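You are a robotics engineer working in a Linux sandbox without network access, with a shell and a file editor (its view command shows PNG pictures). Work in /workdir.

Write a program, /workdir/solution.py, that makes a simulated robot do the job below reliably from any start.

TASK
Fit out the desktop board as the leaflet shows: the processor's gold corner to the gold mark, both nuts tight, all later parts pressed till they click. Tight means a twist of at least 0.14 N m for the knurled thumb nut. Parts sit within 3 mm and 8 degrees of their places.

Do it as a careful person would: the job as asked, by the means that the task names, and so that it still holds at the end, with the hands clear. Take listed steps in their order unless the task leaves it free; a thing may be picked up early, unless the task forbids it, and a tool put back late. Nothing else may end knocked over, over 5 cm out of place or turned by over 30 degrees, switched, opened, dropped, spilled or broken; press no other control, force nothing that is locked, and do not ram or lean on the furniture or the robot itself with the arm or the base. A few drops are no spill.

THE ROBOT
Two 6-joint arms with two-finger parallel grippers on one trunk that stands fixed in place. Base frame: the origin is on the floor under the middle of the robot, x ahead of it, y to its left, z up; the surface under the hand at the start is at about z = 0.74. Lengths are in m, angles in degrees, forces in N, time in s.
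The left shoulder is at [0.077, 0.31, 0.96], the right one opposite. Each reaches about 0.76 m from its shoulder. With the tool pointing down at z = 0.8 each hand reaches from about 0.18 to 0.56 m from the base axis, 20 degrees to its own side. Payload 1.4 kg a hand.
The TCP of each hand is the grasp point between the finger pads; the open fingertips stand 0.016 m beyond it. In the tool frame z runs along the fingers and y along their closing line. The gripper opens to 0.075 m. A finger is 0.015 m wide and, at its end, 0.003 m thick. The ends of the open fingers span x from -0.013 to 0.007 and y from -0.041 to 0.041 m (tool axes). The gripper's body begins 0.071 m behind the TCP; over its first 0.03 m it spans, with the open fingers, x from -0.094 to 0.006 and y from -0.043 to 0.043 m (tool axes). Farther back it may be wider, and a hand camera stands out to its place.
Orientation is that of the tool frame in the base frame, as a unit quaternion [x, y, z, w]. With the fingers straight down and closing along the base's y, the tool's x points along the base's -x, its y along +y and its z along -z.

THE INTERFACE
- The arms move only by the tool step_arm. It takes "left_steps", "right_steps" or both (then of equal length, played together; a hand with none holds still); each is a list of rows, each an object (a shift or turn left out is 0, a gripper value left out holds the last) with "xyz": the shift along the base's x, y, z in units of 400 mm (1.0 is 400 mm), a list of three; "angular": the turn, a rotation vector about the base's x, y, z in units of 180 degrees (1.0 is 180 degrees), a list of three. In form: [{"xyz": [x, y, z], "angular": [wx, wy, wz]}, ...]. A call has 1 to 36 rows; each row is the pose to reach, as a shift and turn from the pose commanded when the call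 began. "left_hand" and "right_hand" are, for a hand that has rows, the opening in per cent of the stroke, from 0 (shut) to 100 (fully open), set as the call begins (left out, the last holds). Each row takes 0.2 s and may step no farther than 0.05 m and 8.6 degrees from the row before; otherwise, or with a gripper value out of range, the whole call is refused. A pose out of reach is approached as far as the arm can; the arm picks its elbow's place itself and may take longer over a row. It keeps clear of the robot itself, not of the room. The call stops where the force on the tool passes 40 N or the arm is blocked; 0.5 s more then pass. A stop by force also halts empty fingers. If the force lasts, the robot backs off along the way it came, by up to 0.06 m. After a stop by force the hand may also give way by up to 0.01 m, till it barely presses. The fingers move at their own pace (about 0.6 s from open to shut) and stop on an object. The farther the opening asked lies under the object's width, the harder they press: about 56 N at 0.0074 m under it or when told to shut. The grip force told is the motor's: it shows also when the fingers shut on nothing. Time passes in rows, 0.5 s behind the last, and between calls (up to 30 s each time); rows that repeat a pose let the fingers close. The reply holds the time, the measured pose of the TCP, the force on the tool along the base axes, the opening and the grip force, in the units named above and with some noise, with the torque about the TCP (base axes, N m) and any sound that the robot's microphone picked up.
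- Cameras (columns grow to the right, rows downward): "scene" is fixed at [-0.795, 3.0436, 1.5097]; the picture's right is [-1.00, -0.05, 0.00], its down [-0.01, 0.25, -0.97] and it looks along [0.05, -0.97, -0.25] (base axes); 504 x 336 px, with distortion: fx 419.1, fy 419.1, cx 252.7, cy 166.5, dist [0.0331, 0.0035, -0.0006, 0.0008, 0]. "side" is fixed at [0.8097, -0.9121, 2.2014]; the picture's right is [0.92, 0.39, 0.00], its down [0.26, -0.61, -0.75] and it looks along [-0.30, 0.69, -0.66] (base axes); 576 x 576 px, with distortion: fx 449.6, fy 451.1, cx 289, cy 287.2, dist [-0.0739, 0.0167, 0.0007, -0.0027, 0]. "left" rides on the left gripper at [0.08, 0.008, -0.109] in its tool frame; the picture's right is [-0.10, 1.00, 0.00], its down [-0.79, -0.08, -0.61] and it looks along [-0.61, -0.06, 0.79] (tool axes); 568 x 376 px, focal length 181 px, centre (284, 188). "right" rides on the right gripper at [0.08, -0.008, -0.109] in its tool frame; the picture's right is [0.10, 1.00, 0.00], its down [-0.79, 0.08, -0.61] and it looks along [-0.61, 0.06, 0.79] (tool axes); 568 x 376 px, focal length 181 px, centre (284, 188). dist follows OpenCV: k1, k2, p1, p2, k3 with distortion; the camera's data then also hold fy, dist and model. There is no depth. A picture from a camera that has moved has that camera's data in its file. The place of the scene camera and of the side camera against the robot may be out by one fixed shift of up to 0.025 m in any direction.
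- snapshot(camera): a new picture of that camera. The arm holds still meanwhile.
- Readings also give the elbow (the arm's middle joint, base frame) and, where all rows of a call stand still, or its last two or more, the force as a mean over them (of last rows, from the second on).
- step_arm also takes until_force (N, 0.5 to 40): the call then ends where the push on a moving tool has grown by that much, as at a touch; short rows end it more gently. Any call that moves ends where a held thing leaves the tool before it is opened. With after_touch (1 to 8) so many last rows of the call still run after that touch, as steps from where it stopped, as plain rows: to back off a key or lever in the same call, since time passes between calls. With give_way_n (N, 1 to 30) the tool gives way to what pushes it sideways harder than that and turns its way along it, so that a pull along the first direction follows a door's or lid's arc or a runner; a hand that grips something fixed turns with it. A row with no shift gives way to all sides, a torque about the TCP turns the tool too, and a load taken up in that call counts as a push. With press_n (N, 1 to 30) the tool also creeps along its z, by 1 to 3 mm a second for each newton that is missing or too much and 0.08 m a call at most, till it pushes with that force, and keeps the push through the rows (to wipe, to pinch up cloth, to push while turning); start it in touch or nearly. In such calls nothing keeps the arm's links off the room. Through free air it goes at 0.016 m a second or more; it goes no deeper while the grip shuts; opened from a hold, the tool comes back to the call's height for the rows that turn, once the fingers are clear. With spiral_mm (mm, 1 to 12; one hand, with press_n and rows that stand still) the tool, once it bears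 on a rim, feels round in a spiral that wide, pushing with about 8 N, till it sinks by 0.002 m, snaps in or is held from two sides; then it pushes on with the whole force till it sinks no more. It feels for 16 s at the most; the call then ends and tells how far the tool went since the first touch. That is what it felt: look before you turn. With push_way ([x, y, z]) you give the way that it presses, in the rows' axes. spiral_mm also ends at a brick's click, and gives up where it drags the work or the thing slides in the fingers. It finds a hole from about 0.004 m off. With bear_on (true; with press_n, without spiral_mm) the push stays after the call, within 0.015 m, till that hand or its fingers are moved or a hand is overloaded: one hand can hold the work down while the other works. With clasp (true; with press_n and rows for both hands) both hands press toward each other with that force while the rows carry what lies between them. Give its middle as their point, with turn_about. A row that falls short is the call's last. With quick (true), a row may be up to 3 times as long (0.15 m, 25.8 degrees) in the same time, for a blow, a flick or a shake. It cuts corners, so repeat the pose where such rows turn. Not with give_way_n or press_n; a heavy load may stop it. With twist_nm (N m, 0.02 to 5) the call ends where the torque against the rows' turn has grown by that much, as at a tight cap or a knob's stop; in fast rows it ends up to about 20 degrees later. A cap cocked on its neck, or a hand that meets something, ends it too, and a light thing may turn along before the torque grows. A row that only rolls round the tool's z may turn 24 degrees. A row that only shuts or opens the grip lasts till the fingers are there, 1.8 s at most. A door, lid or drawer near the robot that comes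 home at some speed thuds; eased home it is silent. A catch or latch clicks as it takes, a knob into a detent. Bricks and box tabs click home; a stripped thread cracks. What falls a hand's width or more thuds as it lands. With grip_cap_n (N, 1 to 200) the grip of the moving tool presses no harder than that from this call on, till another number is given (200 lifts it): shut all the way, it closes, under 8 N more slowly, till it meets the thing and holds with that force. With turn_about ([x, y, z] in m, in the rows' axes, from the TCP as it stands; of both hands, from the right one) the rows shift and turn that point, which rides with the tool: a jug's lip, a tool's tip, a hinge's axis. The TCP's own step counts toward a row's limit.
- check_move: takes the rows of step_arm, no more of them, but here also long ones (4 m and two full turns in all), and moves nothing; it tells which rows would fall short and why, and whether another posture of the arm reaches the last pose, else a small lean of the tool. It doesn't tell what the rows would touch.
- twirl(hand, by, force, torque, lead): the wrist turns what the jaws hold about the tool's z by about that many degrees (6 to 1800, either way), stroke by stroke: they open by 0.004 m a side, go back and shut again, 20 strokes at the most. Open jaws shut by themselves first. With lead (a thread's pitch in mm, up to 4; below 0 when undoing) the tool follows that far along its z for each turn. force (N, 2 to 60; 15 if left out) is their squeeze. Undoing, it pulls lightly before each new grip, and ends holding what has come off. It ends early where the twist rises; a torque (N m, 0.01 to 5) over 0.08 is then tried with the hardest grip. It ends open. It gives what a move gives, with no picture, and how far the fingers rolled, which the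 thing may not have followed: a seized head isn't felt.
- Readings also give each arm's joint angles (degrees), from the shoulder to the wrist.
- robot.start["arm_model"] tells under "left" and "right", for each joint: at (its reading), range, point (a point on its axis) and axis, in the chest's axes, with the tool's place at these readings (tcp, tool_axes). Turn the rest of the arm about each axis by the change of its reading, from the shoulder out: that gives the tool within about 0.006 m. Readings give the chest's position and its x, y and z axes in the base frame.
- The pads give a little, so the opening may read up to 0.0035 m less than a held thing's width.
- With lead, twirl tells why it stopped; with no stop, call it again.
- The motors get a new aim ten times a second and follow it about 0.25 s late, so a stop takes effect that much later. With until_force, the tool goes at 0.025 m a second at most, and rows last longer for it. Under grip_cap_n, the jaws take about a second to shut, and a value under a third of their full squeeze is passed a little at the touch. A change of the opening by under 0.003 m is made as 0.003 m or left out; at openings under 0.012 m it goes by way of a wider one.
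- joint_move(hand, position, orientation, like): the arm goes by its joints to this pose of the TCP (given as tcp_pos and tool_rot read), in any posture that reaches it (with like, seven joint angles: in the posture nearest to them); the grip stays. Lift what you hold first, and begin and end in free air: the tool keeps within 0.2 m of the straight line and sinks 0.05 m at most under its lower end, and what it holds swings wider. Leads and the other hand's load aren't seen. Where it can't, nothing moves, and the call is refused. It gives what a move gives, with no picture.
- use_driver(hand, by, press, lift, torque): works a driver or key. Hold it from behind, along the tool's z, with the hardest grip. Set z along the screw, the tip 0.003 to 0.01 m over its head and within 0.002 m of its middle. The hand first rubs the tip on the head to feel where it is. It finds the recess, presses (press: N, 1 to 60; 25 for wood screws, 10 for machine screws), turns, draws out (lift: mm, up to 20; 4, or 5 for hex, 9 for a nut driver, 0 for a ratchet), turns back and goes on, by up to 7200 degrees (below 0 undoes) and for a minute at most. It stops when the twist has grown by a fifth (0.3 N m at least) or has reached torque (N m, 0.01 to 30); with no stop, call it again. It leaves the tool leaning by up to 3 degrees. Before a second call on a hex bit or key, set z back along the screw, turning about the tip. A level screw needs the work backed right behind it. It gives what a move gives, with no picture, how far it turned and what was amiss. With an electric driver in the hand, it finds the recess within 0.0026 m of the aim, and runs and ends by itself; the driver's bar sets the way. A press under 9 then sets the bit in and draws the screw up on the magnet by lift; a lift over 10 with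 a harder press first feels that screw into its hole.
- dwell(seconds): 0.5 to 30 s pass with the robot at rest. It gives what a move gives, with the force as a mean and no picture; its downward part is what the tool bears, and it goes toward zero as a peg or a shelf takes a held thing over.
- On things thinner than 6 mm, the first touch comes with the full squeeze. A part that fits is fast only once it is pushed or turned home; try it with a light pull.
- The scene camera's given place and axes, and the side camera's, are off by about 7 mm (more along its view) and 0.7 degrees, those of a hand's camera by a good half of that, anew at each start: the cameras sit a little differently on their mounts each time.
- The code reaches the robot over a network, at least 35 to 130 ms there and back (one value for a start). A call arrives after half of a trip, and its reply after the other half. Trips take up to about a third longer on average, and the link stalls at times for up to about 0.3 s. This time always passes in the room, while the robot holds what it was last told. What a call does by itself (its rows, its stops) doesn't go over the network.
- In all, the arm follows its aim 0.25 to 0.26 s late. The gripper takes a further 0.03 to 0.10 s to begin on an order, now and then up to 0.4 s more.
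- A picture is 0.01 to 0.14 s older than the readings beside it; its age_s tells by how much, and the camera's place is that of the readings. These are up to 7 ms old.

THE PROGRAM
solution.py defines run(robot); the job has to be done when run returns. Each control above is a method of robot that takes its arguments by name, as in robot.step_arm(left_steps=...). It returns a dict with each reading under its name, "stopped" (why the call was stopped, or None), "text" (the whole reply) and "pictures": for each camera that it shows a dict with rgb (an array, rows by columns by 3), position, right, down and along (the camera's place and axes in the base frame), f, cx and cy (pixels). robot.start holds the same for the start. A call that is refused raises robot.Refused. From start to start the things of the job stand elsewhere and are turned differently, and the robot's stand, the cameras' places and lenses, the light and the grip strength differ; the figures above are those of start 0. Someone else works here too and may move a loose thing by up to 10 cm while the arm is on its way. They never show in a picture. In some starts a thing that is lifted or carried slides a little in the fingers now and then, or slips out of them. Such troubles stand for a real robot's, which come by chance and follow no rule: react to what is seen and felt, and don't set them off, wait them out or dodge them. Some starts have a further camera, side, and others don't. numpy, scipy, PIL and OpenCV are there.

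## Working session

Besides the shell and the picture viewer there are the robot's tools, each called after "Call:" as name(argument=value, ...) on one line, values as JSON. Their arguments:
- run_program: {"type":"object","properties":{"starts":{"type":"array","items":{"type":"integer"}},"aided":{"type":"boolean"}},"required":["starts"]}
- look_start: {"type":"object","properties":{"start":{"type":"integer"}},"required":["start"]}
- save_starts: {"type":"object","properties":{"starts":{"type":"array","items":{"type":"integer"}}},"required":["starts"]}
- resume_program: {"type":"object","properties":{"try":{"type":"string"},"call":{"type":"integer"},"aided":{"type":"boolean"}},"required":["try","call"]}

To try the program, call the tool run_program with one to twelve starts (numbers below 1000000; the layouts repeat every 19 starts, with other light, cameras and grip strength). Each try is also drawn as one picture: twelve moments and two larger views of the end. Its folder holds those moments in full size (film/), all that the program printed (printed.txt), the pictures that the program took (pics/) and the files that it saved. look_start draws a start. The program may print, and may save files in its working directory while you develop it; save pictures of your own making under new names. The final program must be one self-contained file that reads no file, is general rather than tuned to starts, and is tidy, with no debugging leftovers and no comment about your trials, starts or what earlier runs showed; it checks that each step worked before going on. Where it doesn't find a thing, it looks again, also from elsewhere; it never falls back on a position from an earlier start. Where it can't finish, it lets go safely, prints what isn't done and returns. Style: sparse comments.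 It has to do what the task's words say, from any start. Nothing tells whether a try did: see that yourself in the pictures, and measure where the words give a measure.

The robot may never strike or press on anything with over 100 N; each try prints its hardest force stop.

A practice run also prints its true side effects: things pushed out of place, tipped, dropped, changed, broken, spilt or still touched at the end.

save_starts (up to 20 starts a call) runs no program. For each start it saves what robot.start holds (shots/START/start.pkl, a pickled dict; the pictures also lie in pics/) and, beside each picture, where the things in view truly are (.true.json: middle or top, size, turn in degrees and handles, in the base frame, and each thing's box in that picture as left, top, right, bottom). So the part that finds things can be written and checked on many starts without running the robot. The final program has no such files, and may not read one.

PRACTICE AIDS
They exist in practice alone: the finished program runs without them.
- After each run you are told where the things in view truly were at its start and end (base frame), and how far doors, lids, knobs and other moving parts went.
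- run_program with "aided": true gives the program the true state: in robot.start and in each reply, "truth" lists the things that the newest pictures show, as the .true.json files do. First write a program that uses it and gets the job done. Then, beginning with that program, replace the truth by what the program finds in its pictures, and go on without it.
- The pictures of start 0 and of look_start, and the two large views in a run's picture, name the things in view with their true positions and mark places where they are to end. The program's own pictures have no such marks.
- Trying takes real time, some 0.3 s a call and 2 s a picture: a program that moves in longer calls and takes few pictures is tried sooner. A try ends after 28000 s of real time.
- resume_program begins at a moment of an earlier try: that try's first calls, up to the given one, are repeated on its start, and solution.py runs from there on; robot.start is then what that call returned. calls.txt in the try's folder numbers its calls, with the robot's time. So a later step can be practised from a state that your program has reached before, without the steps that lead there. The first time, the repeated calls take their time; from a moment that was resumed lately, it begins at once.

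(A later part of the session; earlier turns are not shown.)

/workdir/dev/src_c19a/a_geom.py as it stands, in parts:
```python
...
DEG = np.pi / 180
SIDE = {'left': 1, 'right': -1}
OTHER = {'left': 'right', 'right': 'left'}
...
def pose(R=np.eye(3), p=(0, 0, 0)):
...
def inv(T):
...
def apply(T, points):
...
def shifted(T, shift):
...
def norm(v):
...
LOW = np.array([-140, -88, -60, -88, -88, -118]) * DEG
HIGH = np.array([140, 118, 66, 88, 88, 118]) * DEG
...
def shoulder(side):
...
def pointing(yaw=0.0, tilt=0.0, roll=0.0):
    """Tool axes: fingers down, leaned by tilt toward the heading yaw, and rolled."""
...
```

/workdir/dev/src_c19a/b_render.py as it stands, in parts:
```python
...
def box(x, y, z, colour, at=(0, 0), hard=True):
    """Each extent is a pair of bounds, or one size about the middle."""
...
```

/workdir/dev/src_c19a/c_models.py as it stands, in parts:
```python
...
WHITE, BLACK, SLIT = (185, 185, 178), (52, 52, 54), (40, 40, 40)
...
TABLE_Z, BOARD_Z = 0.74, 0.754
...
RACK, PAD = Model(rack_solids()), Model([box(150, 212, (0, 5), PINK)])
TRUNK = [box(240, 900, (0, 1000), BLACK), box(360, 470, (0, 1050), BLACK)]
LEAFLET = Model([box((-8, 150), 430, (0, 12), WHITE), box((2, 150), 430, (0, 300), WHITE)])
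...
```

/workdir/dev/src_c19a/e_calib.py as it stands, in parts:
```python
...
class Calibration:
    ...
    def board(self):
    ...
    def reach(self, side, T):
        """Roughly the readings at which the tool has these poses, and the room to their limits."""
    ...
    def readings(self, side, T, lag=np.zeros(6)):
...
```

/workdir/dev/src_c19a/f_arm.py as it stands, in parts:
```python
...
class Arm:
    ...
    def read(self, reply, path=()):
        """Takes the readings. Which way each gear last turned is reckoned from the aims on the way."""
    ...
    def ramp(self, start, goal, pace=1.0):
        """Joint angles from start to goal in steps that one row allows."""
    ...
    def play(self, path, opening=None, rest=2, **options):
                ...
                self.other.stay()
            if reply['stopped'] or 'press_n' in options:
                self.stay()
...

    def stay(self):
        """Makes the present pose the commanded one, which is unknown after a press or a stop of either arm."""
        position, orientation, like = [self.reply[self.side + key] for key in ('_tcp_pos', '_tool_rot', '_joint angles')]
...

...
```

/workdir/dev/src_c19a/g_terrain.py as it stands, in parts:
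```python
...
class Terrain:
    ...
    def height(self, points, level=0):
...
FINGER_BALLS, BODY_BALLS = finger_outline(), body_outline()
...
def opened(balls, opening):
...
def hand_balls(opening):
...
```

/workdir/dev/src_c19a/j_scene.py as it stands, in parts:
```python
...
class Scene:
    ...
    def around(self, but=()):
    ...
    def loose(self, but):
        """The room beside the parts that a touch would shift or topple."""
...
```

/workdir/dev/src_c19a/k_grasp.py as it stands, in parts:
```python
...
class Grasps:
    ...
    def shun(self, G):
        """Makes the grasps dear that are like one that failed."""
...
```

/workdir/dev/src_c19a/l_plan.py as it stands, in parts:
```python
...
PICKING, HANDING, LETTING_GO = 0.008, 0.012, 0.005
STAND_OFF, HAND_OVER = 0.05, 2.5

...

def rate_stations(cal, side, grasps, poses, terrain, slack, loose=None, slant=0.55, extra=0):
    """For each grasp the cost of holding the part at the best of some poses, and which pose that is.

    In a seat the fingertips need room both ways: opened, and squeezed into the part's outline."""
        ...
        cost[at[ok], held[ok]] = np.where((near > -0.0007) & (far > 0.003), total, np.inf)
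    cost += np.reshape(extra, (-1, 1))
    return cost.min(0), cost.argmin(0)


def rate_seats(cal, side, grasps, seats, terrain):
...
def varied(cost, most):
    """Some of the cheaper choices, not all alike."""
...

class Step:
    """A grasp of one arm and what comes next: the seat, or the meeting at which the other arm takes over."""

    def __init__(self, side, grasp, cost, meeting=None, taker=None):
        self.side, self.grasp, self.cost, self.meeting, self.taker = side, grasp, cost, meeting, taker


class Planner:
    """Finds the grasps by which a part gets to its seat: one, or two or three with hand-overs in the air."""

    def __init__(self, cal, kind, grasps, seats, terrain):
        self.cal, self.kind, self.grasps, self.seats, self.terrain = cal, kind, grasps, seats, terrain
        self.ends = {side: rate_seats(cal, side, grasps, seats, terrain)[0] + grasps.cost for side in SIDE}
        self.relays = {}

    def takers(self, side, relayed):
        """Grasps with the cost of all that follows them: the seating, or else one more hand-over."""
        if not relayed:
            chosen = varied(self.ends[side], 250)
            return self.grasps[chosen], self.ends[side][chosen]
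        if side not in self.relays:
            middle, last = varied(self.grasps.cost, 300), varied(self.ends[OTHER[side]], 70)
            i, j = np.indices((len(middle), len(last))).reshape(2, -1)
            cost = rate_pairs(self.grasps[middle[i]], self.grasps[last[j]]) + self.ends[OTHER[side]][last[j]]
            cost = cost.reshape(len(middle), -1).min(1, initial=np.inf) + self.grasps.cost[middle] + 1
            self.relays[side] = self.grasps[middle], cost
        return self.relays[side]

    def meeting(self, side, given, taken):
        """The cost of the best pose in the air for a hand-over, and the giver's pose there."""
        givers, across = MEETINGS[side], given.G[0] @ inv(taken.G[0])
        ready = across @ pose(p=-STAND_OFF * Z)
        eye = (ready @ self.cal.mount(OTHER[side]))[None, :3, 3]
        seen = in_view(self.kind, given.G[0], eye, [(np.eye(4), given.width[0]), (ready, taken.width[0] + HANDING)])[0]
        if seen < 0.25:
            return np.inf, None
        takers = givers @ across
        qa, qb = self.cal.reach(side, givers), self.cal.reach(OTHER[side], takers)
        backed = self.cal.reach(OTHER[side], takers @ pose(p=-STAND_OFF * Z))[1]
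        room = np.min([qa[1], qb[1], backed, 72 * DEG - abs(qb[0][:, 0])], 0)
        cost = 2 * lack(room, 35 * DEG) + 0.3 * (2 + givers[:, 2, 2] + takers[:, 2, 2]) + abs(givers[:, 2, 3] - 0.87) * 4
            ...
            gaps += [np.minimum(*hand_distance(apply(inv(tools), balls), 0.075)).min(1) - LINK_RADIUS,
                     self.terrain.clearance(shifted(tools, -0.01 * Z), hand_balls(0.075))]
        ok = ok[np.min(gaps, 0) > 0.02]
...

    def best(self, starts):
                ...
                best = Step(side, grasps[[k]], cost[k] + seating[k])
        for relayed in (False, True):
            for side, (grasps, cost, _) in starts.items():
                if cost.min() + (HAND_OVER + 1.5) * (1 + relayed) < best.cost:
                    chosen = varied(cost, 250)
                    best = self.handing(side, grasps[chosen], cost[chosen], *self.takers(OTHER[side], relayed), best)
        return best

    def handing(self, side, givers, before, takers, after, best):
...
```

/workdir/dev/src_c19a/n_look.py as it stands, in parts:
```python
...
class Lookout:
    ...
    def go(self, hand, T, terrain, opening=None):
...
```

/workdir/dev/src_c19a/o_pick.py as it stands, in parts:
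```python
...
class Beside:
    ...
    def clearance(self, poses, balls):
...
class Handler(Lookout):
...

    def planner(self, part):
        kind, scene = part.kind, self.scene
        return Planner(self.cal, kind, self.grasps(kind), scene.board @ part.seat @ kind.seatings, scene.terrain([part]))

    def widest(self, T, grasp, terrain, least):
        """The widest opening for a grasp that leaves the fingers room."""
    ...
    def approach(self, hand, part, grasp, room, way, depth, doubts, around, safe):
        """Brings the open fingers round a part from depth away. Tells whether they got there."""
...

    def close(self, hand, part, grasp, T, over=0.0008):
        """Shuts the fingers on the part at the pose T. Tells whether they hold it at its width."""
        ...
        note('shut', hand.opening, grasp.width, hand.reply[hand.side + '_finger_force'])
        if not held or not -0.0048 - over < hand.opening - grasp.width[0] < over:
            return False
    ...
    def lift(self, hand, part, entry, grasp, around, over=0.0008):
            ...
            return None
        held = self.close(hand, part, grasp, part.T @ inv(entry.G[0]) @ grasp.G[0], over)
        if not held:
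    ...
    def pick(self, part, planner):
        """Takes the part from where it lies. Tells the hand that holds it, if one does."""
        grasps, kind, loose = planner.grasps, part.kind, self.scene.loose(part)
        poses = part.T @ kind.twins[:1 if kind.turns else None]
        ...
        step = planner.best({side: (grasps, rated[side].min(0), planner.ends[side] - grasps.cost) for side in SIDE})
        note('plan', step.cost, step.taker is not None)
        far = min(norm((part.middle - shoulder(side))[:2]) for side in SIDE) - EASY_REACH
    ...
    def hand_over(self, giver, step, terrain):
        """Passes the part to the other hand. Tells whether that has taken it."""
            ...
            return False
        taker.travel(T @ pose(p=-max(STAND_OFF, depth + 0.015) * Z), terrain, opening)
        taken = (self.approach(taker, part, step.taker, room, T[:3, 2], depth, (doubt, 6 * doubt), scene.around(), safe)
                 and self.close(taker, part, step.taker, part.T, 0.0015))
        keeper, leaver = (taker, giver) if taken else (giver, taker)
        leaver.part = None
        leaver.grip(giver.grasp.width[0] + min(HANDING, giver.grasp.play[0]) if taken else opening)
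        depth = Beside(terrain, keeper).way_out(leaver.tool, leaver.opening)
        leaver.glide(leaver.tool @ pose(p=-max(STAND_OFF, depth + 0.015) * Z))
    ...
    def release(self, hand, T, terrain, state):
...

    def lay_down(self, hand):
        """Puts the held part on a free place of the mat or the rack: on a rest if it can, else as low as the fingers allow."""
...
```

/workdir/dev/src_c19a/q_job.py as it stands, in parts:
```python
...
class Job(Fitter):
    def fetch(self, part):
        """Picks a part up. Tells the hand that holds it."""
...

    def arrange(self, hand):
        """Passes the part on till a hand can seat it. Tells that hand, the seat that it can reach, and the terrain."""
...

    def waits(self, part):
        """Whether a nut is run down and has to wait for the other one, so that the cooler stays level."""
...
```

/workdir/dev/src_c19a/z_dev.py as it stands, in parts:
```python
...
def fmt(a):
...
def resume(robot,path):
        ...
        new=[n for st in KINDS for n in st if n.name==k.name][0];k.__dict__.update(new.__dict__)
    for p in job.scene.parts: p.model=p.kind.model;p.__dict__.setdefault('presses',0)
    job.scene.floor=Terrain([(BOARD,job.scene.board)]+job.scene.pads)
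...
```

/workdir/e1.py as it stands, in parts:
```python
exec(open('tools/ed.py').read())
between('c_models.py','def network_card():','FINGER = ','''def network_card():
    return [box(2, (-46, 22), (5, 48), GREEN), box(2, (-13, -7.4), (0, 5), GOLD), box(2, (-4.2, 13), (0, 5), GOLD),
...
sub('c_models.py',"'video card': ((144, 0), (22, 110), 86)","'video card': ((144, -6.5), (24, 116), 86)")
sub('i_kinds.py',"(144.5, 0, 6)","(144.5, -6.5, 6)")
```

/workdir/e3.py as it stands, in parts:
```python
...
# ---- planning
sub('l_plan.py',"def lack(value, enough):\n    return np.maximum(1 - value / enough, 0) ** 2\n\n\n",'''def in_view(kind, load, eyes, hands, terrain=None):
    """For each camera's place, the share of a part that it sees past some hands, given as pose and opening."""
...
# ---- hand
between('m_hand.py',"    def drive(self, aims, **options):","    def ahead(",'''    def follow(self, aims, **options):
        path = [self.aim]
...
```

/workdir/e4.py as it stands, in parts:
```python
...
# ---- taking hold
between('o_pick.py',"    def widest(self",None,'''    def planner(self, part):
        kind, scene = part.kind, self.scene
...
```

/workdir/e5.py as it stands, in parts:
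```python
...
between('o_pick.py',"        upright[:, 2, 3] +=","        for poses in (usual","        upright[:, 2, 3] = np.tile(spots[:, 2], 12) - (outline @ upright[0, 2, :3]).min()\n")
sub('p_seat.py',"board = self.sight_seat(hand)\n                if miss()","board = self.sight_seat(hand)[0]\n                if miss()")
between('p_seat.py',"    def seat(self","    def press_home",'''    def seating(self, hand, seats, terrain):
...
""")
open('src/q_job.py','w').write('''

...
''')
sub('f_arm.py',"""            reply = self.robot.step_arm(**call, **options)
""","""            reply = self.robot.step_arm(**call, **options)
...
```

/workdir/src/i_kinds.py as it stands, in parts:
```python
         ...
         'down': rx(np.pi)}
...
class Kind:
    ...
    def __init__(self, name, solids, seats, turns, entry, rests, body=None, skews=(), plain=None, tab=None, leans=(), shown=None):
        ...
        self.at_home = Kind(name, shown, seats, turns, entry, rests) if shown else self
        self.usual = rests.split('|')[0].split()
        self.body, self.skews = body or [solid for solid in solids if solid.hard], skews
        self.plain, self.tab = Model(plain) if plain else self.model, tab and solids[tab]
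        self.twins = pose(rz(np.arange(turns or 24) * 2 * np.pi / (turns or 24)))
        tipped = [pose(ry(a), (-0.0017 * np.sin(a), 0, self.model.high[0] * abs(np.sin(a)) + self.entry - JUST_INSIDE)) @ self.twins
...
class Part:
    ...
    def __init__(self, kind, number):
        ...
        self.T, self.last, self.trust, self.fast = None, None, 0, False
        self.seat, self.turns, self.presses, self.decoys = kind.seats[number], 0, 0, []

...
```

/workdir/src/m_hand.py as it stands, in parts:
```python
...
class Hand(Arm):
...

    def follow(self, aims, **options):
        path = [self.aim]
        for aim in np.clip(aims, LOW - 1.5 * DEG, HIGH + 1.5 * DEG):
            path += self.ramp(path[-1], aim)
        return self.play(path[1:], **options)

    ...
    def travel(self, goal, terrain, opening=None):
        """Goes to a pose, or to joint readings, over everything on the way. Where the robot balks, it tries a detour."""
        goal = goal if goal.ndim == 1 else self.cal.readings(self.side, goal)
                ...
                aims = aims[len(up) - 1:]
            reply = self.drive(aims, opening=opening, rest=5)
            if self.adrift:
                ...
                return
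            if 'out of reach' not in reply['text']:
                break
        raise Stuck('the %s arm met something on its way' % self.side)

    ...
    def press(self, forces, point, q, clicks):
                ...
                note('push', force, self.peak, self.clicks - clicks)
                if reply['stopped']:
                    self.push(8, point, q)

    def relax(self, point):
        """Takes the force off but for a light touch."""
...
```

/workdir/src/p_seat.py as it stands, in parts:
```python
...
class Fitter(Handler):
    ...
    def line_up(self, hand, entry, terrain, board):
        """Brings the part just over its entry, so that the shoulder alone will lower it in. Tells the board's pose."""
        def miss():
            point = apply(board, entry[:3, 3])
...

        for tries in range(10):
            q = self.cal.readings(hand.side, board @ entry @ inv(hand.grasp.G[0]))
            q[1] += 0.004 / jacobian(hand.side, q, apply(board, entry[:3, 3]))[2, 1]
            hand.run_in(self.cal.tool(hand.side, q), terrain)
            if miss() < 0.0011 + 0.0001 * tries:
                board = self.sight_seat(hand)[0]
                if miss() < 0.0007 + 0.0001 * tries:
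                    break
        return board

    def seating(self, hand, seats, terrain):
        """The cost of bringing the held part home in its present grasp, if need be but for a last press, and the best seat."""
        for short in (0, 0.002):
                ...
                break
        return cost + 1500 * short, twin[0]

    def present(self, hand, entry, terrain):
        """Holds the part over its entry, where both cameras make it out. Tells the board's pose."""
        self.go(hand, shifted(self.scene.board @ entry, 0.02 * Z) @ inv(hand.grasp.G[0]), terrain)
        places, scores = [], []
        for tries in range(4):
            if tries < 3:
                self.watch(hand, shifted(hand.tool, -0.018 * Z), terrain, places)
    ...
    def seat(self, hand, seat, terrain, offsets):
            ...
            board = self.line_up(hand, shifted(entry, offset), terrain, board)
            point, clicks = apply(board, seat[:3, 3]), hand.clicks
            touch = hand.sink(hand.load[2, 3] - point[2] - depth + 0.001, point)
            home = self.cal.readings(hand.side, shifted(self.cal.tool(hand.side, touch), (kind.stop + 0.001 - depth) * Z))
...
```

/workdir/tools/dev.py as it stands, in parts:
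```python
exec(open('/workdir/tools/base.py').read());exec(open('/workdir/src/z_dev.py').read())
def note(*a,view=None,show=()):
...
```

```bash
cd /workdir; cat > /tmp/e.py <<'EOF'
exec(open('tools/ed.py').read())
sub('c_models.py','TRUNK = [box(240, 900, (0, 1000), BLACK), box(360, 470, (0, 1050), BLACK)]','TRUNK = [box(260, 900, (0, 1000), BLACK), box(385, 490, (0, 1050), BLACK)]')
sub('l_plan.py','''def rate_stations(cal, side, grasps, poses, terrain, slack, loose=None, slant=0.55, extra=0):
    """For each grasp the cost of holding the part at the best of some poses, and which pose that is.
''','''def rate_holds(cal, side, grasps, poses, terrain, slack, loose=None, slant=0.55):
    """The cost of holding the part at each pose in each grasp.
''')
sub('l_plan.py','''    cost += np.reshape(extra, (-1, 1))
    return cost.min(0), cost.argmin(0)
''','''    return cost


def rate_stations(*arguments, extra=0):
    """For each grasp the cost of holding the part at the best of some poses, and which pose that is."""
    cost = rate_holds(*arguments) + np.reshape(extra, (-1, 1))
    return cost.min(0), cost.argmin(0)
''')
sub('l_plan.py','STAND_OFF, HAND_OVER = 0.05, 2.5','STAND_OFF, HAND_OVER, LAYING = 0.05, 2.5, 1.0')
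between('l_plan.py','class Step:','    def takers(','''class Step:
    """A grasp of one arm and what comes next: the seat, a meeting at which the other arm takes over, or a rest on the mat."""

    def __init__(self, side, grasp, cost, meeting=None, taker=None, rest=None):
        self.side, self.grasp, self.cost, self.meeting, self.taker, self.rest = side, grasp, cost, meeting, taker, rest


class Planner:
    """Finds the grasps by which a part gets to its seat: one, or more with hand-overs in the air or a rest on the mat."""

    def __init__(self, cal, scene, part, grasps):
        self.cal, self.scene, self.part, self.kind, self.grasps = cal, scene, part, part.kind, grasps
        self.seats, self.terrain, self.loose = scene.board @ part.seat @ part.kind.seatings, scene.terrain([part]), scene.loose(part)
        self.ends = {side: rate_seats(cal, side, grasps, self.seats, self.terrain)[0] + grasps.cost for side in SIDE}
        self.relays, self.rests = {}, None

    def spots(self, pitch):
        """Level places on the mat and the pads."""
        scene, terrain = self.scene, self.terrain
        spots = apply(scene.board, np.array(list(itertools.product(*[np.arange(*b, pitch) for b in scene.mat.T], [0]))))
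        spots[:, 2] = terrain.height(spots)
        return spots[(terrain.height(spots, -3) < np.minimum(spots[:, 2], TABLE_Z + 0.006) + 0.001) & (spots[:, 0] > 0.33)]

    def free(self, poses):
        """Those poses at which the part lies clear of everything."""
        outline = apply(poses, self.kind.hull[::3])
        return poses[(self.terrain.height(outline, 4).max(1) < outline[..., 2].min(1) + 0.002) & (self.loose.height(outline, 7).max(1) == 0)]

    def resting(self):
        """Poses on the mat from which a hand can take the part straight to its seat, each with the cost of that."""
        if self.rests is None:
            spots, chance = self.spots(0.02), np.random.default_rng(self.part.layings)
            spots = spots[(self.terrain.height(spots, -1) < TABLE_Z + 0.012) & (spots[:, 0] < 0.62) & (abs(spots[:, 1]) < 0.42)]
            poses = [self.kind.lying(rest, chance.uniform(0, 2 * np.pi, (8, len(spots))), spots).reshape(-1, 4, 4) for rest in self.kind.steady]
            poses = chance.permutation(self.free(np.vstack(poses)))[:500] if len(spots) else np.zeros((0, 4, 4))
            cost = np.full(len(poses), np.inf)
            for side, chosen in [(side, varied(self.ends[side], 100)) for side in SIDE]:
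                holds = rate_holds(self.cal, side, self.grasps[chosen], poses, self.terrain, PICKING, self.loose)
                cost = np.minimum(cost, (holds + self.ends[side][chosen]).min(1, initial=np.inf))
            self.rests = poses[varied(cost, 50)], cost[varied(cost, 50)]
        return self.rests

''')
sub('l_plan.py','''        for relayed in (False, True):
            for side, (grasps, cost, _) in starts.items():
                if cost.min() + (HAND_OVER + 1.5) * (1 + relayed) < best.cost:
                    chosen = varied(cost, 250)
                    best = self.handing(side, grasps[chosen], cost[chosen], *self.takers(OTHER[side], relayed), best)
        return best
''','''        least, passing = min(ends.min() for ends in self.ends.values()), 4 * (self.kind.name == 'buzzer') + 1.5 * (self.kind.radius < 0.02)
        for side, (grasps, cost, _) in starts.items():
            before = cost + LAYING + 3 * self.part.layings
            if before.min() + least + 1.5 < best.cost:
                best = self.laying(side, grasps[varied(before, 150)], before[varied(before, 150)], best)
        for relayed in (False, True):
            for side, (grasps, cost, _) in starts.items():
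                before = cost + passing * (1 + relayed)
                if before.min() + (HAND_OVER + 1.5) * (1 + relayed) < best.cost:
                    chosen = varied(before, 250)
                    best = self.handing(side, grasps[chosen], before[chosen], *self.takers(OTHER[side], relayed), best)
        return best

    def laying(self, side, grasps, before, best):
        poses, after = self.resting()
        total = rate_holds(self.cal, side, grasps, shifted(poses, 0.002 * Z), self.terrain, PICKING, self.loose) + after[:, None] + before
        if total.min(initial=np.inf) >= best.cost:
            return best
        at, k = np.unravel_index(total.argmin(), total.shape)
        return Step(side, grasps[[k]], total[at, k], rest=poses[at])
''')
sub('l_plan.py','''        backed = self.cal.reach(OTHER[side], takers @ pose(p=-STAND_OFF * Z))[1]
        room = np.min([qa[1], qb[1], backed, 72 * DEG - abs(qb[0][:, 0])], 0)''','''        back = pose(p=-STAND_OFF * Z)
        backed = self.cal.reach(OTHER[side], takers @ back)[1], self.cal.reach(side, givers @ back)[1] + 3 * DEG
        room = np.min([qa[1], qb[1], *backed, 72 * DEG - abs(qb[0][:, 0])], 0)''')
sub('l_plan.py','''                     self.terrain.clearance(shifted(tools, -0.01 * Z), hand_balls(0.075))]''','''                     self.terrain.clearance(shifted(tools, -0.01 * Z), hand_balls(0.075)),
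                     self.terrain.clearance(tools @ back @ pose(p=-0.015 * Z), BODY_BALLS)]''')
sub('i_kinds.py','''        self.usual = rests.split('|')[0].split()
''','''        self.usual = rests.split('|')[0].split()
        stands = sole.min() > 0.0115
        self.steady = ['up'] * int(stands) + [rest for rest in self.usual if rest != 'up'] or list(self.rests)[1:]
''')
sub('i_kinds.py','self.seat, self.turns, self.presses, self.decoys = kind.seats[number], 0, 0, []','self.seat, self.turns, self.presses, self.layings, self.decoys = kind.seats[number], 0, 0, 0, []')
between('o_pick.py','    def planner(self, part):','    def widest(','''    def planner(self, part):
        return Planner(self.cal, self.scene, part, self.grasps(part.kind))

''')
sub('o_pick.py','grasps, kind, loose = planner.grasps, part.kind, self.scene.loose(part)','grasps, kind, loose = planner.grasps, part.kind, planner.loose')
sub('o_pick.py',"note('plan', step.cost, step.taker is not None)","note('plan', step.cost, step.taker is not None, step.rest is not None)")
between('o_pick.py','    def lay_down(self, hand):',None,'''    def set_down(self, hand, T, terrain):
        self.go(hand, shifted(T, 0.012 * Z) @ inv(hand.grasp.G[0]), terrain)
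        hand.sink(hand.load[2, 3] - T[2, 3] + 0.001, T[:3, 3])
        note('lay down', T, hand.load)
        self.release(hand, T, terrain, 'loose')

    def lay_down(self, hand):
        """Puts the held part on a free place of the mat or the rack: on a rest if it can, else as low as the fingers allow."""
        kind, planner, yaws = hand.part.kind, self.planner(hand.part), np.arange(12)[:, None] * 30 * DEG
        spots = planner.spots(0.025)
        spots = spots[np.argsort(norm(spots - shoulder(hand.side) * (1, 0.7, 1) - 0.38 * X))[:60]]
        steady, others = [np.vstack([kind.lying(rest, yaws, spots).reshape(-1, 4, 4) for rest in rests]) for rests in (kind.steady, RESTS)]
        upright = np.vstack([pose(pointing(yaw, 15 * DEG), spots) for yaw in yaws[:, 0]]) @ hand.grasp.G[0]
        outline = np.vstack([kind.hull, apply(inv(hand.grasp.G[0]), opened(FINGER_BALLS, hand.opening)[:, :3])])
        upright[:, 2, 3] = np.tile(spots[:, 2], 12) - (outline @ upright[0, 2, :3]).min()
        for poses in map(planner.free, (steady, others, upright)):
            cost = rate_holds(self.cal, hand.side, hand.grasp, shifted(poses, 0.002 * Z), planner.terrain, LETTING_GO, planner.loose)
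            if np.isfinite(cost).any():
                return self.set_down(hand, poses[cost.argmin()], planner.terrain)
        raise Stuck('there is no place to lay the %s down' % kind.name)
''')
sub('o_pick.py','''        taker.travel(T @ pose(p=-max(STAND_OFF, depth + 0.015) * Z), terrain, opening)
        taken = (self.approach(taker, part, step.taker, room, T[:3, 2], depth, (doubt, 6 * doubt), scene.around(), safe)
                 and self.close(taker, part, step.taker, part.T, 0.0015))''','''        try:
            taker.travel(T @ pose(p=-max(STAND_OFF, depth + 0.015) * Z), terrain, opening)
        except Stuck:
            note('no way to meet')
            return False
        taken = (self.approach(taker, part, step.taker, room, T[:3, 2], depth, (doubt, 6 * doubt), scene.around(), safe)
                 and self.close(taker, part, step.taker, part.T, (-0.003, 0.0015) if part.kind.turns else (-0.0016, 0)))''')
sub('o_pick.py','def close(self, hand, part, grasp, T, over=0.0008):','def close(self, hand, part, grasp, T, bounds):')
sub('o_pick.py','not -0.0048 - over < hand.opening - grasp.width[0] < over:','not bounds[0] < hand.opening - grasp.width[0] < bounds[1]:')
sub('o_pick.py','part.T @ inv(entry.G[0]) @ grasp.G[0], over)','part.T @ inv(entry.G[0]) @ grasp.G[0], (-0.0048 - over, over))')
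between('q_job.py','    def arrange(self, hand):','    def waits(','''    def arrange(self, part):
        """Fetches the part and passes it on till a hand can seat it. Tells that hand, the seat that it can reach, and the terrain."""
        hand, misses = self.fetch(part), 0
        planner = self.planner(part)
        for _ in range(7):
            self.in_hand(hand, [hand.look()], self.scene.around())
            cost, twin = self.seating(hand, planner.seats, planner.terrain)
            step = planner.best({hand.side: (hand.grasp, np.zeros(1), cost)})
            note('next', cost, step.cost, step.taker is not None, step.rest is not None)
            if step.side is None or misses > 2:
                break
            if step.rest is not None:
                self.set_down(hand, step.rest, planner.terrain)
                hand = self.fetch(part)
                part.layings += 1
                planner = self.planner(part)
            elif step.taker is None:
                return hand, part.seat @ part.kind.seatings[twin], planner.terrain
            elif self.hand_over(hand, step, planner.terrain):
                hand = hand.other
            else:
                planner.grasps.shun(step.taker.G[0])
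                planner, misses = self.planner(part), misses + 1
        raise Stuck('there is no way to get the %s to its place' % part.kind.name)

    def insert(self, part):
        """Brings a part into its seat and lets go of it."""
        part.layings = 0
        for offsets in np.split(SEARCH, 3):
            hand, seat, terrain = self.arrange(part)
            if self.seat(hand, seat, terrain, offsets):
                if not part.fast and self.sits(part, hand.look()):
                    part.fast = not part.kind.clicks and not part.kind.stop
                return
        self.grasps(part.kind).shun(hand.grasp.G[0])
        raise Stuck('the %s does not go into its place' % part.kind.name)

''')
sub('q_job.py','''                self.set_down(hand, step.rest, planner.terrain)
                hand = self.fetch(part)
                part.layings += 1
''','''                self.set_down(hand, step.rest, planner.terrain)
                part.layings += 1
                hand = self.fetch(part)
''')
sub('p_seat.py','''        for tries in range(10):
            q = self.cal.readings(hand.side, board @ entry @ inv(hand.grasp.G[0]))
''','''        for tries in range(10):
            goal = board @ entry @ inv(hand.grasp.G[0])
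            if self.cal.reach(hand.side, goal)[1] < -DEG:
                return None
            q = self.cal.readings(hand.side, goal)
''')
sub('p_seat.py','''                    break
        return board

    def seating''','''                    break
        return board if miss() < 0.005 else None

    def seating''')
sub('p_seat.py','''Tells the board's pose."""
        def miss''','''Tells the board's pose if it could."""
        def miss''')
sub('p_seat.py','''            point, clicks = apply(board, seat[:3, 3]), hand.clicks
''','''            if board is None:
                break
            point, clicks = apply(board, seat[:3, 3]), hand.clicks
''')
sub('f_arm.py',"if reply['stopped'] or 'press_n' in options:","if reply['stopped']:")
sub('f_arm.py','''            if reply['stopped']:
                self.other.stay()
            if reply['stopped']:
''','''            if reply['stopped']:
                self.other.stay()
''')
sub('f_arm.py','which is unknown after a press or a stop of either arm','which is unknown after a stop of either arm')
sub('m_hand.py','''    def follow(self, aims, **options):
        path = [self.aim]
        for aim in np.clip(aims, LOW - 1.5 * DEG, HIGH + 1.5 * DEG):
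            path += self.ramp(path[-1], aim)
        return self.play(path[1:], **options)''','''    def follow(self, aims, pace=1.0, **options):
        path = [self.aim]
        for aim in np.clip(aims, LOW - 1.5 * DEG, HIGH + 1.5 * DEG):
            path += self.ramp(path[-1], aim, pace)
        if abs(path[-1] - path[-2]).max() > 4 * DEG:
            path[-1:] = path[-2] + np.outer((0.6, 0.9, 1), path[-1] - path[-2])
        return self.play(path[1:], **options)''')
sub('m_hand.py','''            reply = self.drive(aims, opening=opening, rest=5)''','''            reply = self.drive(aims, opening=opening, rest=4, pace=1 / (1 + detour))''')
sub('m_hand.py','''            if 'out of reach' not in reply['text']:
                break
''','''            if 'out of reach' not in reply['text'] and detour:
                break
''')
sub('m_hand.py','Where the robot balks, it tries a detour.','Where the robot balks, it tries a slow detour.')
sub('z_dev.py',"p.__dict__.setdefault('presses',0)","p.__dict__.setdefault('presses',0);p.__dict__.setdefault('layings',0)")
EOF
python3 /tmp/e.py; cat t86.py
```

```text
exec(open('/workdir/tools/off.py').read())
def note(*a,**k): pass
names=sys.argv[2].split(',') if len(sys.argv)>2 else None
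for s in eval(sys.argv[1]):
    job=layout(s);job.grasps=grasps_cached;out=[]
    for part in job.scene.parts:
        if not names or part.kind.name.startswith(tuple(names)):
            pl=job.planner(part);e=min(x.min() for x in pl.ends.values());res=[]
            b=Planner.best
            def best(s_,st):
                r=b(s_,st);res.append(r);raise Done
            Planner.best=best
            try: part.T is None or job.pick(part,pl)
            except Done: pass
            Planner.best=b
            out.append('%s %.0f/%s'%(part.kind.name[:4],e,'?' if not res else '%.0f'%res[0].cost+'h'*(res[0].taker is not None)))
        part.T=job.scene.board@part.seat;part.state='seated'
    print(s,(job.scene.board[:2,3]*1e3).round().astype(int),' '.join(out),flush=True)
print('rss',resource.getrusage(0).ru_maxrss>>10)
```

```bash
cd /workdir; sed -i "s/'h'\*(res\[0\].taker is not None))/'h'*(res[0].taker is not None)+'r'*(res[0].rest is not None))/" t86.py; (time python3 t86.py "range(0,10)" > /tmp/a.txt 2>&1 &  python3 t86.py "range(10,19)" > /tmp/b.txt 2>&1; wait); cat /tmp/a.txt /tmp/b.txt
```

```text
0 [561  25] proc 3/3 sock 2/3 cool 0/0 thum 0/inf thum 0/1 fan 1/1 squa 1/17r long 0/3r long 0/4h cloc 1/2 stic 9/11 driv 2/3 memo 0/0 memo 1/1 secu 1/16h buzz 2/14h star 1/16h wire 2/8r netw 1/6h vide 2/5r
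1 [562 -75] proc 2/2 sock 2/2 cool 0/1 thum 0/0 thum 0/? fan 0/inf squa 2/4r long 0/2r long 0/5h cloc 7/12 stic 11/15 driv 3/4 memo 0/0 memo 1/1 secu 5/26h buzz 4/8r star 2/inf wire 1/5h netw 1/6h vide 2/9h
2 [511 -26] proc 3/3 sock 2/2 cool 0/1 thum 0/2 thum 0/5r fan 0/? squa 1/3 long 0/4h long 0/4h cloc 1/1 stic 7/7 driv 1/1 memo 0/0 memo 0/0 secu 1/12h buzz 1/14h star 1/11h wire 0/5h netw 0/6h vide 2/9h
3 [513 -74] proc 2/2 sock 2/2 cool 0/0 thum 0/1 thum 0/7h fan 0/2 squa 1/10 long 0/4h long 0/3 cloc 1/1 stic 7/7 driv 1/1 memo 0/0 memo 0/0 secu 2/11h buzz 2/inf star 1/10h wire 0/5h netw 1/6h vide 2/9h
4 [512 -24] proc 2/2 sock 2/2 cool 0/0 thum 0/0 thum 0/? fan 0/1 squa 1/1 long 0/5h long 0/5h cloc 1/1 stic 7/7 driv 1/1 memo 0/0 memo 0/0 secu 1/16h buzz 1/14h star 1/8h wire 1/5h netw 1/6h vide 2/9h
5 [562 -74] proc 2/2 sock 2/2 cool 0/1 thum 0/7h thum 0/2 fan 0/1 squa 2/3 long 0/4h long 0/6h cloc 3/8 stic 11/12 driv 3/3 memo 0/0 memo 1/1 secu 4/18h buzz 3/16h star 2/11h wire 1/6h netw 1/7h vide 2/9h
6 [511 -75] proc 2/2 sock 2/2 cool 0/0 thum 0/0 thum 0/? fan 0/0 squa 1/inf long 0/3 long 0/4r cloc 1/2 stic 7/7 driv 1/1 memo 0/0 memo 0/0 secu 2/14h buzz 2/inf star 1/10h wire 0/5h netw 0/6h vide 2/7r
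7 [ 511 -125] proc 2/2 sock 2/2 cool 0/0 thum 0/0 thum 0/18h fan 0/inf squa 1/3 long 0/4h long 0/5h cloc 1/3 stic 7/7 driv 1/1 memo 0/0 memo 0/1 secu 1/16h buzz 2/14h star 1/8h wire 0/5h netw 0/5h vide 2/3
8 [512 -26] proc 3/3 sock 2/2 cool 0/0 thum 0/1 thum 0/1 fan 0/1 squa 1/1 long 0/2r long 0/2r cloc 1/1 stic 7/7 driv 1/1 memo 0/0 memo 0/0 secu 2/inf buzz 1/4 star 1/9h wire 0/5h netw 0/6h vide 2/9h
9 [512 -76] proc 2/2 sock 2/2 cool 0/0 thum 0/0 thum 0/8h fan 0/inf squa 1/2 long 0/6h long 0/2r cloc 1/3 stic 6/6 driv 1/1 memo 0/0 memo 1/1 secu 2/14h buzz 2/18h star 1/8h wire 0/5h netw 0/5h vide 2/7r
rss 707
10 [512 -74] proc 2/2 sock 2/2 cool 0/0 thum 0/0 thum 0/4 fan 0/1 squa 1/4r long 0/4h long 0/4h cloc 1/1 stic 7/7 driv 1/1 memo 0/0 memo 0/0 secu 2/12h buzz 2/5 star 1/10h wire 0/5h netw 0/15h vide 2/7r
11 [612 -23] proc 3/3 sock 3/3 cool 0/1 thum 1/1 thum 0/1 fan 1/inf squa 4/5 long 0/4h long 0/5h cloc 10/inf stic inf/inf driv 9/9 memo 0/0 memo 1/1 secu 11/inf buzz 5/8r star 5/19h wire 6/13h netw 1/7h vide 2/21h
12 [512 -25] proc 2/2 sock 2/2 cool 0/0 thum 0/2 thum 0/0 fan 0/0 squa 1/1 long 0/4h long 0/4h cloc 1/1 stic 7/7 driv 1/1 memo 0/0 memo 0/0 secu 1/12h buzz 2/14h star 1/21h wire 0/8h netw 0/9h vide 2/9h
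13 [562 -75] proc 2/2 sock 2/2 cool 0/0 thum 0/0 thum 0/2 fan 0/? squa 1/4 long 0/6h long 0/5h cloc 2/12 stic 7/7 driv 1/1 memo 0/0 memo 1/1 secu 6/inf buzz 3/7r star 2/11h wire 1/10h netw 1/6h vide 2/9h
14 [511 -74] proc 2/2 sock 2/2 cool 0/0 thum 0/0 thum 0/1 fan 0/1 squa 1/5 long 0/? long 0/? cloc 1/2 stic 7/7 driv 1/1 memo 0/0 memo 0/0 secu 1/9h buzz 2/5 star 1/9h wire 0/5h netw 0/6h vide 2/9h
15 [561 -75] proc 2/2 sock 2/2 cool 0/1 thum 0/inf thum 0/1 fan 0/1 squa 2/4 long 0/4r long 0/inf cloc 3/8 stic 8/8 driv 2/2 memo 0/0 memo 1/1 secu 4/inf buzz 3/15h star 2/10h wire 1/5h netw 1/7h vide 2/9h
16 [561  25] proc 3/3 sock 2/2 cool 0/1 thum 0/2 thum 0/0 fan 1/3 squa 1/1 long 0/3 long 0/5h cloc 1/4 stic 11/13 driv 3/3 memo 0/0 memo 1/1 secu 2/10h buzz 2/14h star 1/inf wire 3/8h netw 1/7h vide 2/9h
17 [ 562 -125] proc 2/2 sock 2/2 cool 0/0 thum 0/0 thum 0/21h fan 0/2 squa 1/2 long 0/5h long 0/inf cloc 1/16 stic 7/7 driv 1/1 memo 0/0 memo 1/1 secu 3/11h buzz 4/6r star 2/inf wire 1/5h netw 1/6h vide 2/6r
18 [562 -77] proc 2/2 sock 2/2 cool 0/inf thum 0/0 thum 0/? fan 0/2 squa 2/3r long 0/4h long 0/inf cloc 5/13 stic 8/8 driv 2/2 memo 0/0 memo 1/1 secu 7/inf buzz 4/8r star 5/18h wire 1/10h netw 1/6h vide 2/9h
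rss 624
real	4m19.980s
user	4m14.234s
sys	0m3.492s
```

```bash
cd /workdir; cat > t123.py <<'EOF'
exec(open('/workdir/tools/off.py').read())
def note(*a,**k): pass
for s in (3,5):
  job=layout(s);job.grasps=grasps_cached
  for part in job.scene.parts:
    if part.kind.name[:4] in('secu','buzz','star'):
        pl=job.planner(part);t=time.time();P,c=pl.resting();print(s,part.kind.name,part.kind.steady,len(P),np.sort(c)[:4],round(time.time()-t,1),[np.isfinite(e).sum() for e in pl.ends.values()],len(pl.grasps))
        spots=pl.spots(.02);spots=spots[(pl.terrain.height(spots,-1)<TABLE_Z+.012)&(spots[:,0]<.62)&(abs(spots[:,1])<.42)][::3]
        for rest in part.kind.steady:
            poses=pl.free(part.kind.lying(rest,np.arange(16)[:,None]*np.pi/8,spots).reshape(-1,4,4))
            for side in SIDE:
                ch=varied(pl.ends[side],500)
                if not len(ch): continue
                h=rate_holds(job.cal,side,pl.grasps[ch],poses,pl.terrain,PICKING,pl.loose);tot=h+pl.ends[side][ch];a,k=np.unravel_index(tot.argmin(),tot.shape)
                print('   ',rest,side,len(poses),np.isfinite(tot.min(1)).sum(),'hold %.1f end %.1f grasp %.1f'%(h[a,k],pl.ends[side][ch[k]],pl.grasps.cost[ch[k]]),fmt(poses[a]@inv(pl.grasps.G[ch[k]])))
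    part.T=job.scene.board@part.seat;part.state='seated'
EOF
python3 t123.py
```

```text
3 security module ['front'] 0 [] 0.1 [np.int64(114), np.int64(12)] 10616
    front left 688 0 hold inf end 2.8 grasp 0.6 at[ 336 -405  741] z[0.77 0.   0.64] y[0. 1. 0.]
    front right 688 0 hold inf end 7.8 grasp 0.6 at[ 336 -405  741] z[0.77 0.   0.64] y[0. 1. 0.]
3 buzzer ['up', 'front'] 50 [1.66 1.66 1.66 1.66] 0.2 [np.int64(64), np.int64(0)] 4704
    up left 688 176 hold 0.1 end 1.6 grasp 1.1 at[479 315 766] z[ 0.57  0.   -0.82] y[0. 1. 0.]
    front left 688 28 hold 0.9 end 3.5 grasp 2.0 at[487 328 760] z[-0.   -0.64 -0.77] y[-1.  0.  0.]
3 start button ['front'] 0 [] 0.2 [np.int64(410), np.int64(52)] 11434
    front left 688 0 hold inf end 10.3 grasp 3.7 at[ 328 -417  752] z[ 0.94  0.34 -0.  ] y[0. 0. 1.]
    front right 688 0 hold inf end 3.2 grasp 2.6 at[ 328 -405  743] z[0.77 0.   0.64] y[0. 1. 0.]
5 security module ['front'] 0 [] 0.0 [np.int64(40), np.int64(0)] 10616
    front left 744 0 hold inf end 9.5 grasp 6.0 at[ 324 -378  735] z[ 0.5  -0.5   0.71] y[0.   0.82 0.57]
5 buzzer ['up', 'front'] 52 [2.99 2.99 2.99 2.99] 0.2 [np.int64(40), np.int64(0)] 4704
    up left 784 280 hold 0.2 end 2.8 grasp 1.8 at[549 295 767] z[ 0.71  0.   -0.71] y[0. 1. 0.]
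    front left 784 27 hold 0.9 end 3.6 grasp 2.0 at[553 307 760] z[ 0.25 -0.59 -0.77] y[-0.92 -0.38  0.  ]
5 start button ['front'] 0 [] 0.1 [np.int64(186), np.int64(0)] 11434
    front left 816 0 hold inf end 3.2 grasp 2.6 at[ 318 -385  738] z[0.77 0.   0.64] y[0. 1. 0.]
```

```bash
cd /workdir; cat > /tmp/e.py <<'EOF'
exec(open('tools/ed.py').read())
between('l_plan.py','        if self.rests is None:','        return self.rests','''        if self.rests is None:
            spots, chance, found = self.spots(0.02), np.random.default_rng(self.part.layings), []
            spots = spots[(self.terrain.height(spots, -1) < TABLE_Z + 0.012) & (spots[:, 0] < 0.62) & (abs(spots[:, 1]) < 0.42)]
            for rest in self.kind.steady:
                poses = self.kind.lying(rest, chance.uniform(0, 2 * np.pi, (12, len(spots))), spots).reshape(-1, 4, 4)
                poses = chance.permutation(self.free(poses))[:700]
                cost = np.full(len(poses), np.inf)
                for side, chosen in [(side, varied(self.ends[side], 100)) for side in SIDE]:
                    holds = rate_holds(self.cal, side, self.grasps[chosen], poses, self.terrain, PICKING, self.loose)
                    cost = np.minimum(cost, (holds + self.ends[side][chosen]).min(1, initial=np.inf))
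                found.append((poses[varied(cost, 35)], cost[varied(cost, 35)]))
            self.rests = [np.concatenate(a) for a in zip(*found)]
''')
sub('l_plan.py','''        outline = apply(poses, self.kind.hull[::3])
        return poses[(self.terrain.height(outline, 4).max(1) < outline[..., 2].min(1) + 0.002) & (self.loose.height(outline, 7).max(1) == 0)]''','''        outline = apply(poses, self.kind.hull[::3])
        return poses[(self.terrain.height(outline, 4).max(1) < outline[..., 2].min(1) + 0.002) & (self.loose.height(outline, 7).max(1) == 0)]''')
EOF
python3 /tmp/e.py; (time python3 t86.py "range(0,10)" buzz > /tmp/a.txt 2>&1 &  python3 t86.py "range(10,19)" buzz > /tmp/b.txt 2>&1; wait); cat /tmp/a.txt /tmp/b.txt | tr '\n' ';'; python3 tools/ev.py 042_start84 113 290 examine,pick,again,shut,hand,STUCK,!!,SLIP,plan,next,drag,lay,refind | cut -c1-120 | head -40
```

```text
0 [561  25] buzz 2/6r;1 [562 -75] buzz 4/7r;2 [511 -26] buzz 1/6r;3 [513 -74] buzz 2/inf;4 [512 -24] buzz 1/7r;5 [562 -74] buzz 3/6r;6 [511 -75] buzz 2/8r;7 [ 511 -125] buzz 2/6r;8 [512 -26] buzz 1/4;9 [512 -76] buzz 2/7r;rss 313;10 [512 -74] buzz 2/5;11 [612 -23] buzz 5/8r;12 [512 -25] buzz 2/6r;13 [562 -75] buzz 3/7r;14 [511 -74] buzz 2/5;15 [561 -75] buzz 3/6r;16 [561  25] buzz 2/6r;17 [ 562 -125] buzz 4/5r;18 [562 -77] buzz 4/8r;rss 316;117 ex ((1.00 .82 .75) (.89 .83 .63) (.85 .76 .62) (.77 .62 .58)) [717 301 743] z[.61 .79 0] y[.79 -.61 -.06] E?
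117 plan inf False
117 drag left 29 at[711 312 762] z[.7 -.39 -.6] y[-.63 .06 -.77] [-53.9 52.2 0]
120 again .92/.86/1.0! [4.6 5.6 -.6 -.6 -1.3 .1] E?
123 again .68/.91/1.0 [2.6 1.8 1.5 -.1 -.5 0] E?
127 dragged [-48 51 -4.1] [11.6 2 -.7]
132 ex () () ()
136 refind None
248 ex ((1.01 .89 .71) (.92 .88 .61) (.93 .70 .61) (.82 .71 .54)) [673 345 744] z[.62 .78 -.01] y[.78 -.62 .03] E?
248 plan inf False
248 pick security module left at[672 353 756] z[.58 .1 -.81] y[-.17 .98 0] 28.0 44.0 12.0
251 again .86/.93/1.0 [2.5 1.3 -.3 .2 .4 .3] E?
254 again .87/.92/1.0 [3.9 1.1 .4 .3 .4 -.3] E?
257 again .88/.92/1.0 [4.4 -.6 .5 .4 .3 -.5] E?
260 again .91/.93/1.0 [3.9 -.3 .2 .5 .4 .2] E?
262 shut 25.1 [28] 51
265 lay down at[481 173 749] z[.5 -.87 0] y[-.87 -.5 0] at[478 174 752] z[.5 -.86 0] y[-.86 -.5 .01]
270 ex ((1.01 .80 .84) (.84 .70 .60) (.75 .57 .60) (.62 .48 .60)) [478 175 749] z[.41 -.91 0] y[-.91 -.41 -.01] E?
270 plan 13.31 True
270 pick security module left at[487 155 761] z[-.03 .08 -1] y[.91 .41 .01] 18.0 34.0 11.1
273 again .94/.81/1.0 [.5 .1 -.3 0 0 1] E?
276 again .99/.90/1.0 [.8 .4 -.7 0 0 1] E?
279 again .97/.84/1.0 [.6 .5 -.5 .1 .1 .2] E?
281 shut 17.1 [18] 51
283 next [inf] 12.35 True
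286 lay down at[487 175 749] z[0 -1 0] y[-1 0 0] at[484 179 750] z[0 -1 -.01] y[-1 0 .01]
real	0m36.396s
user	0m35.548s
sys	0m0.441s
```

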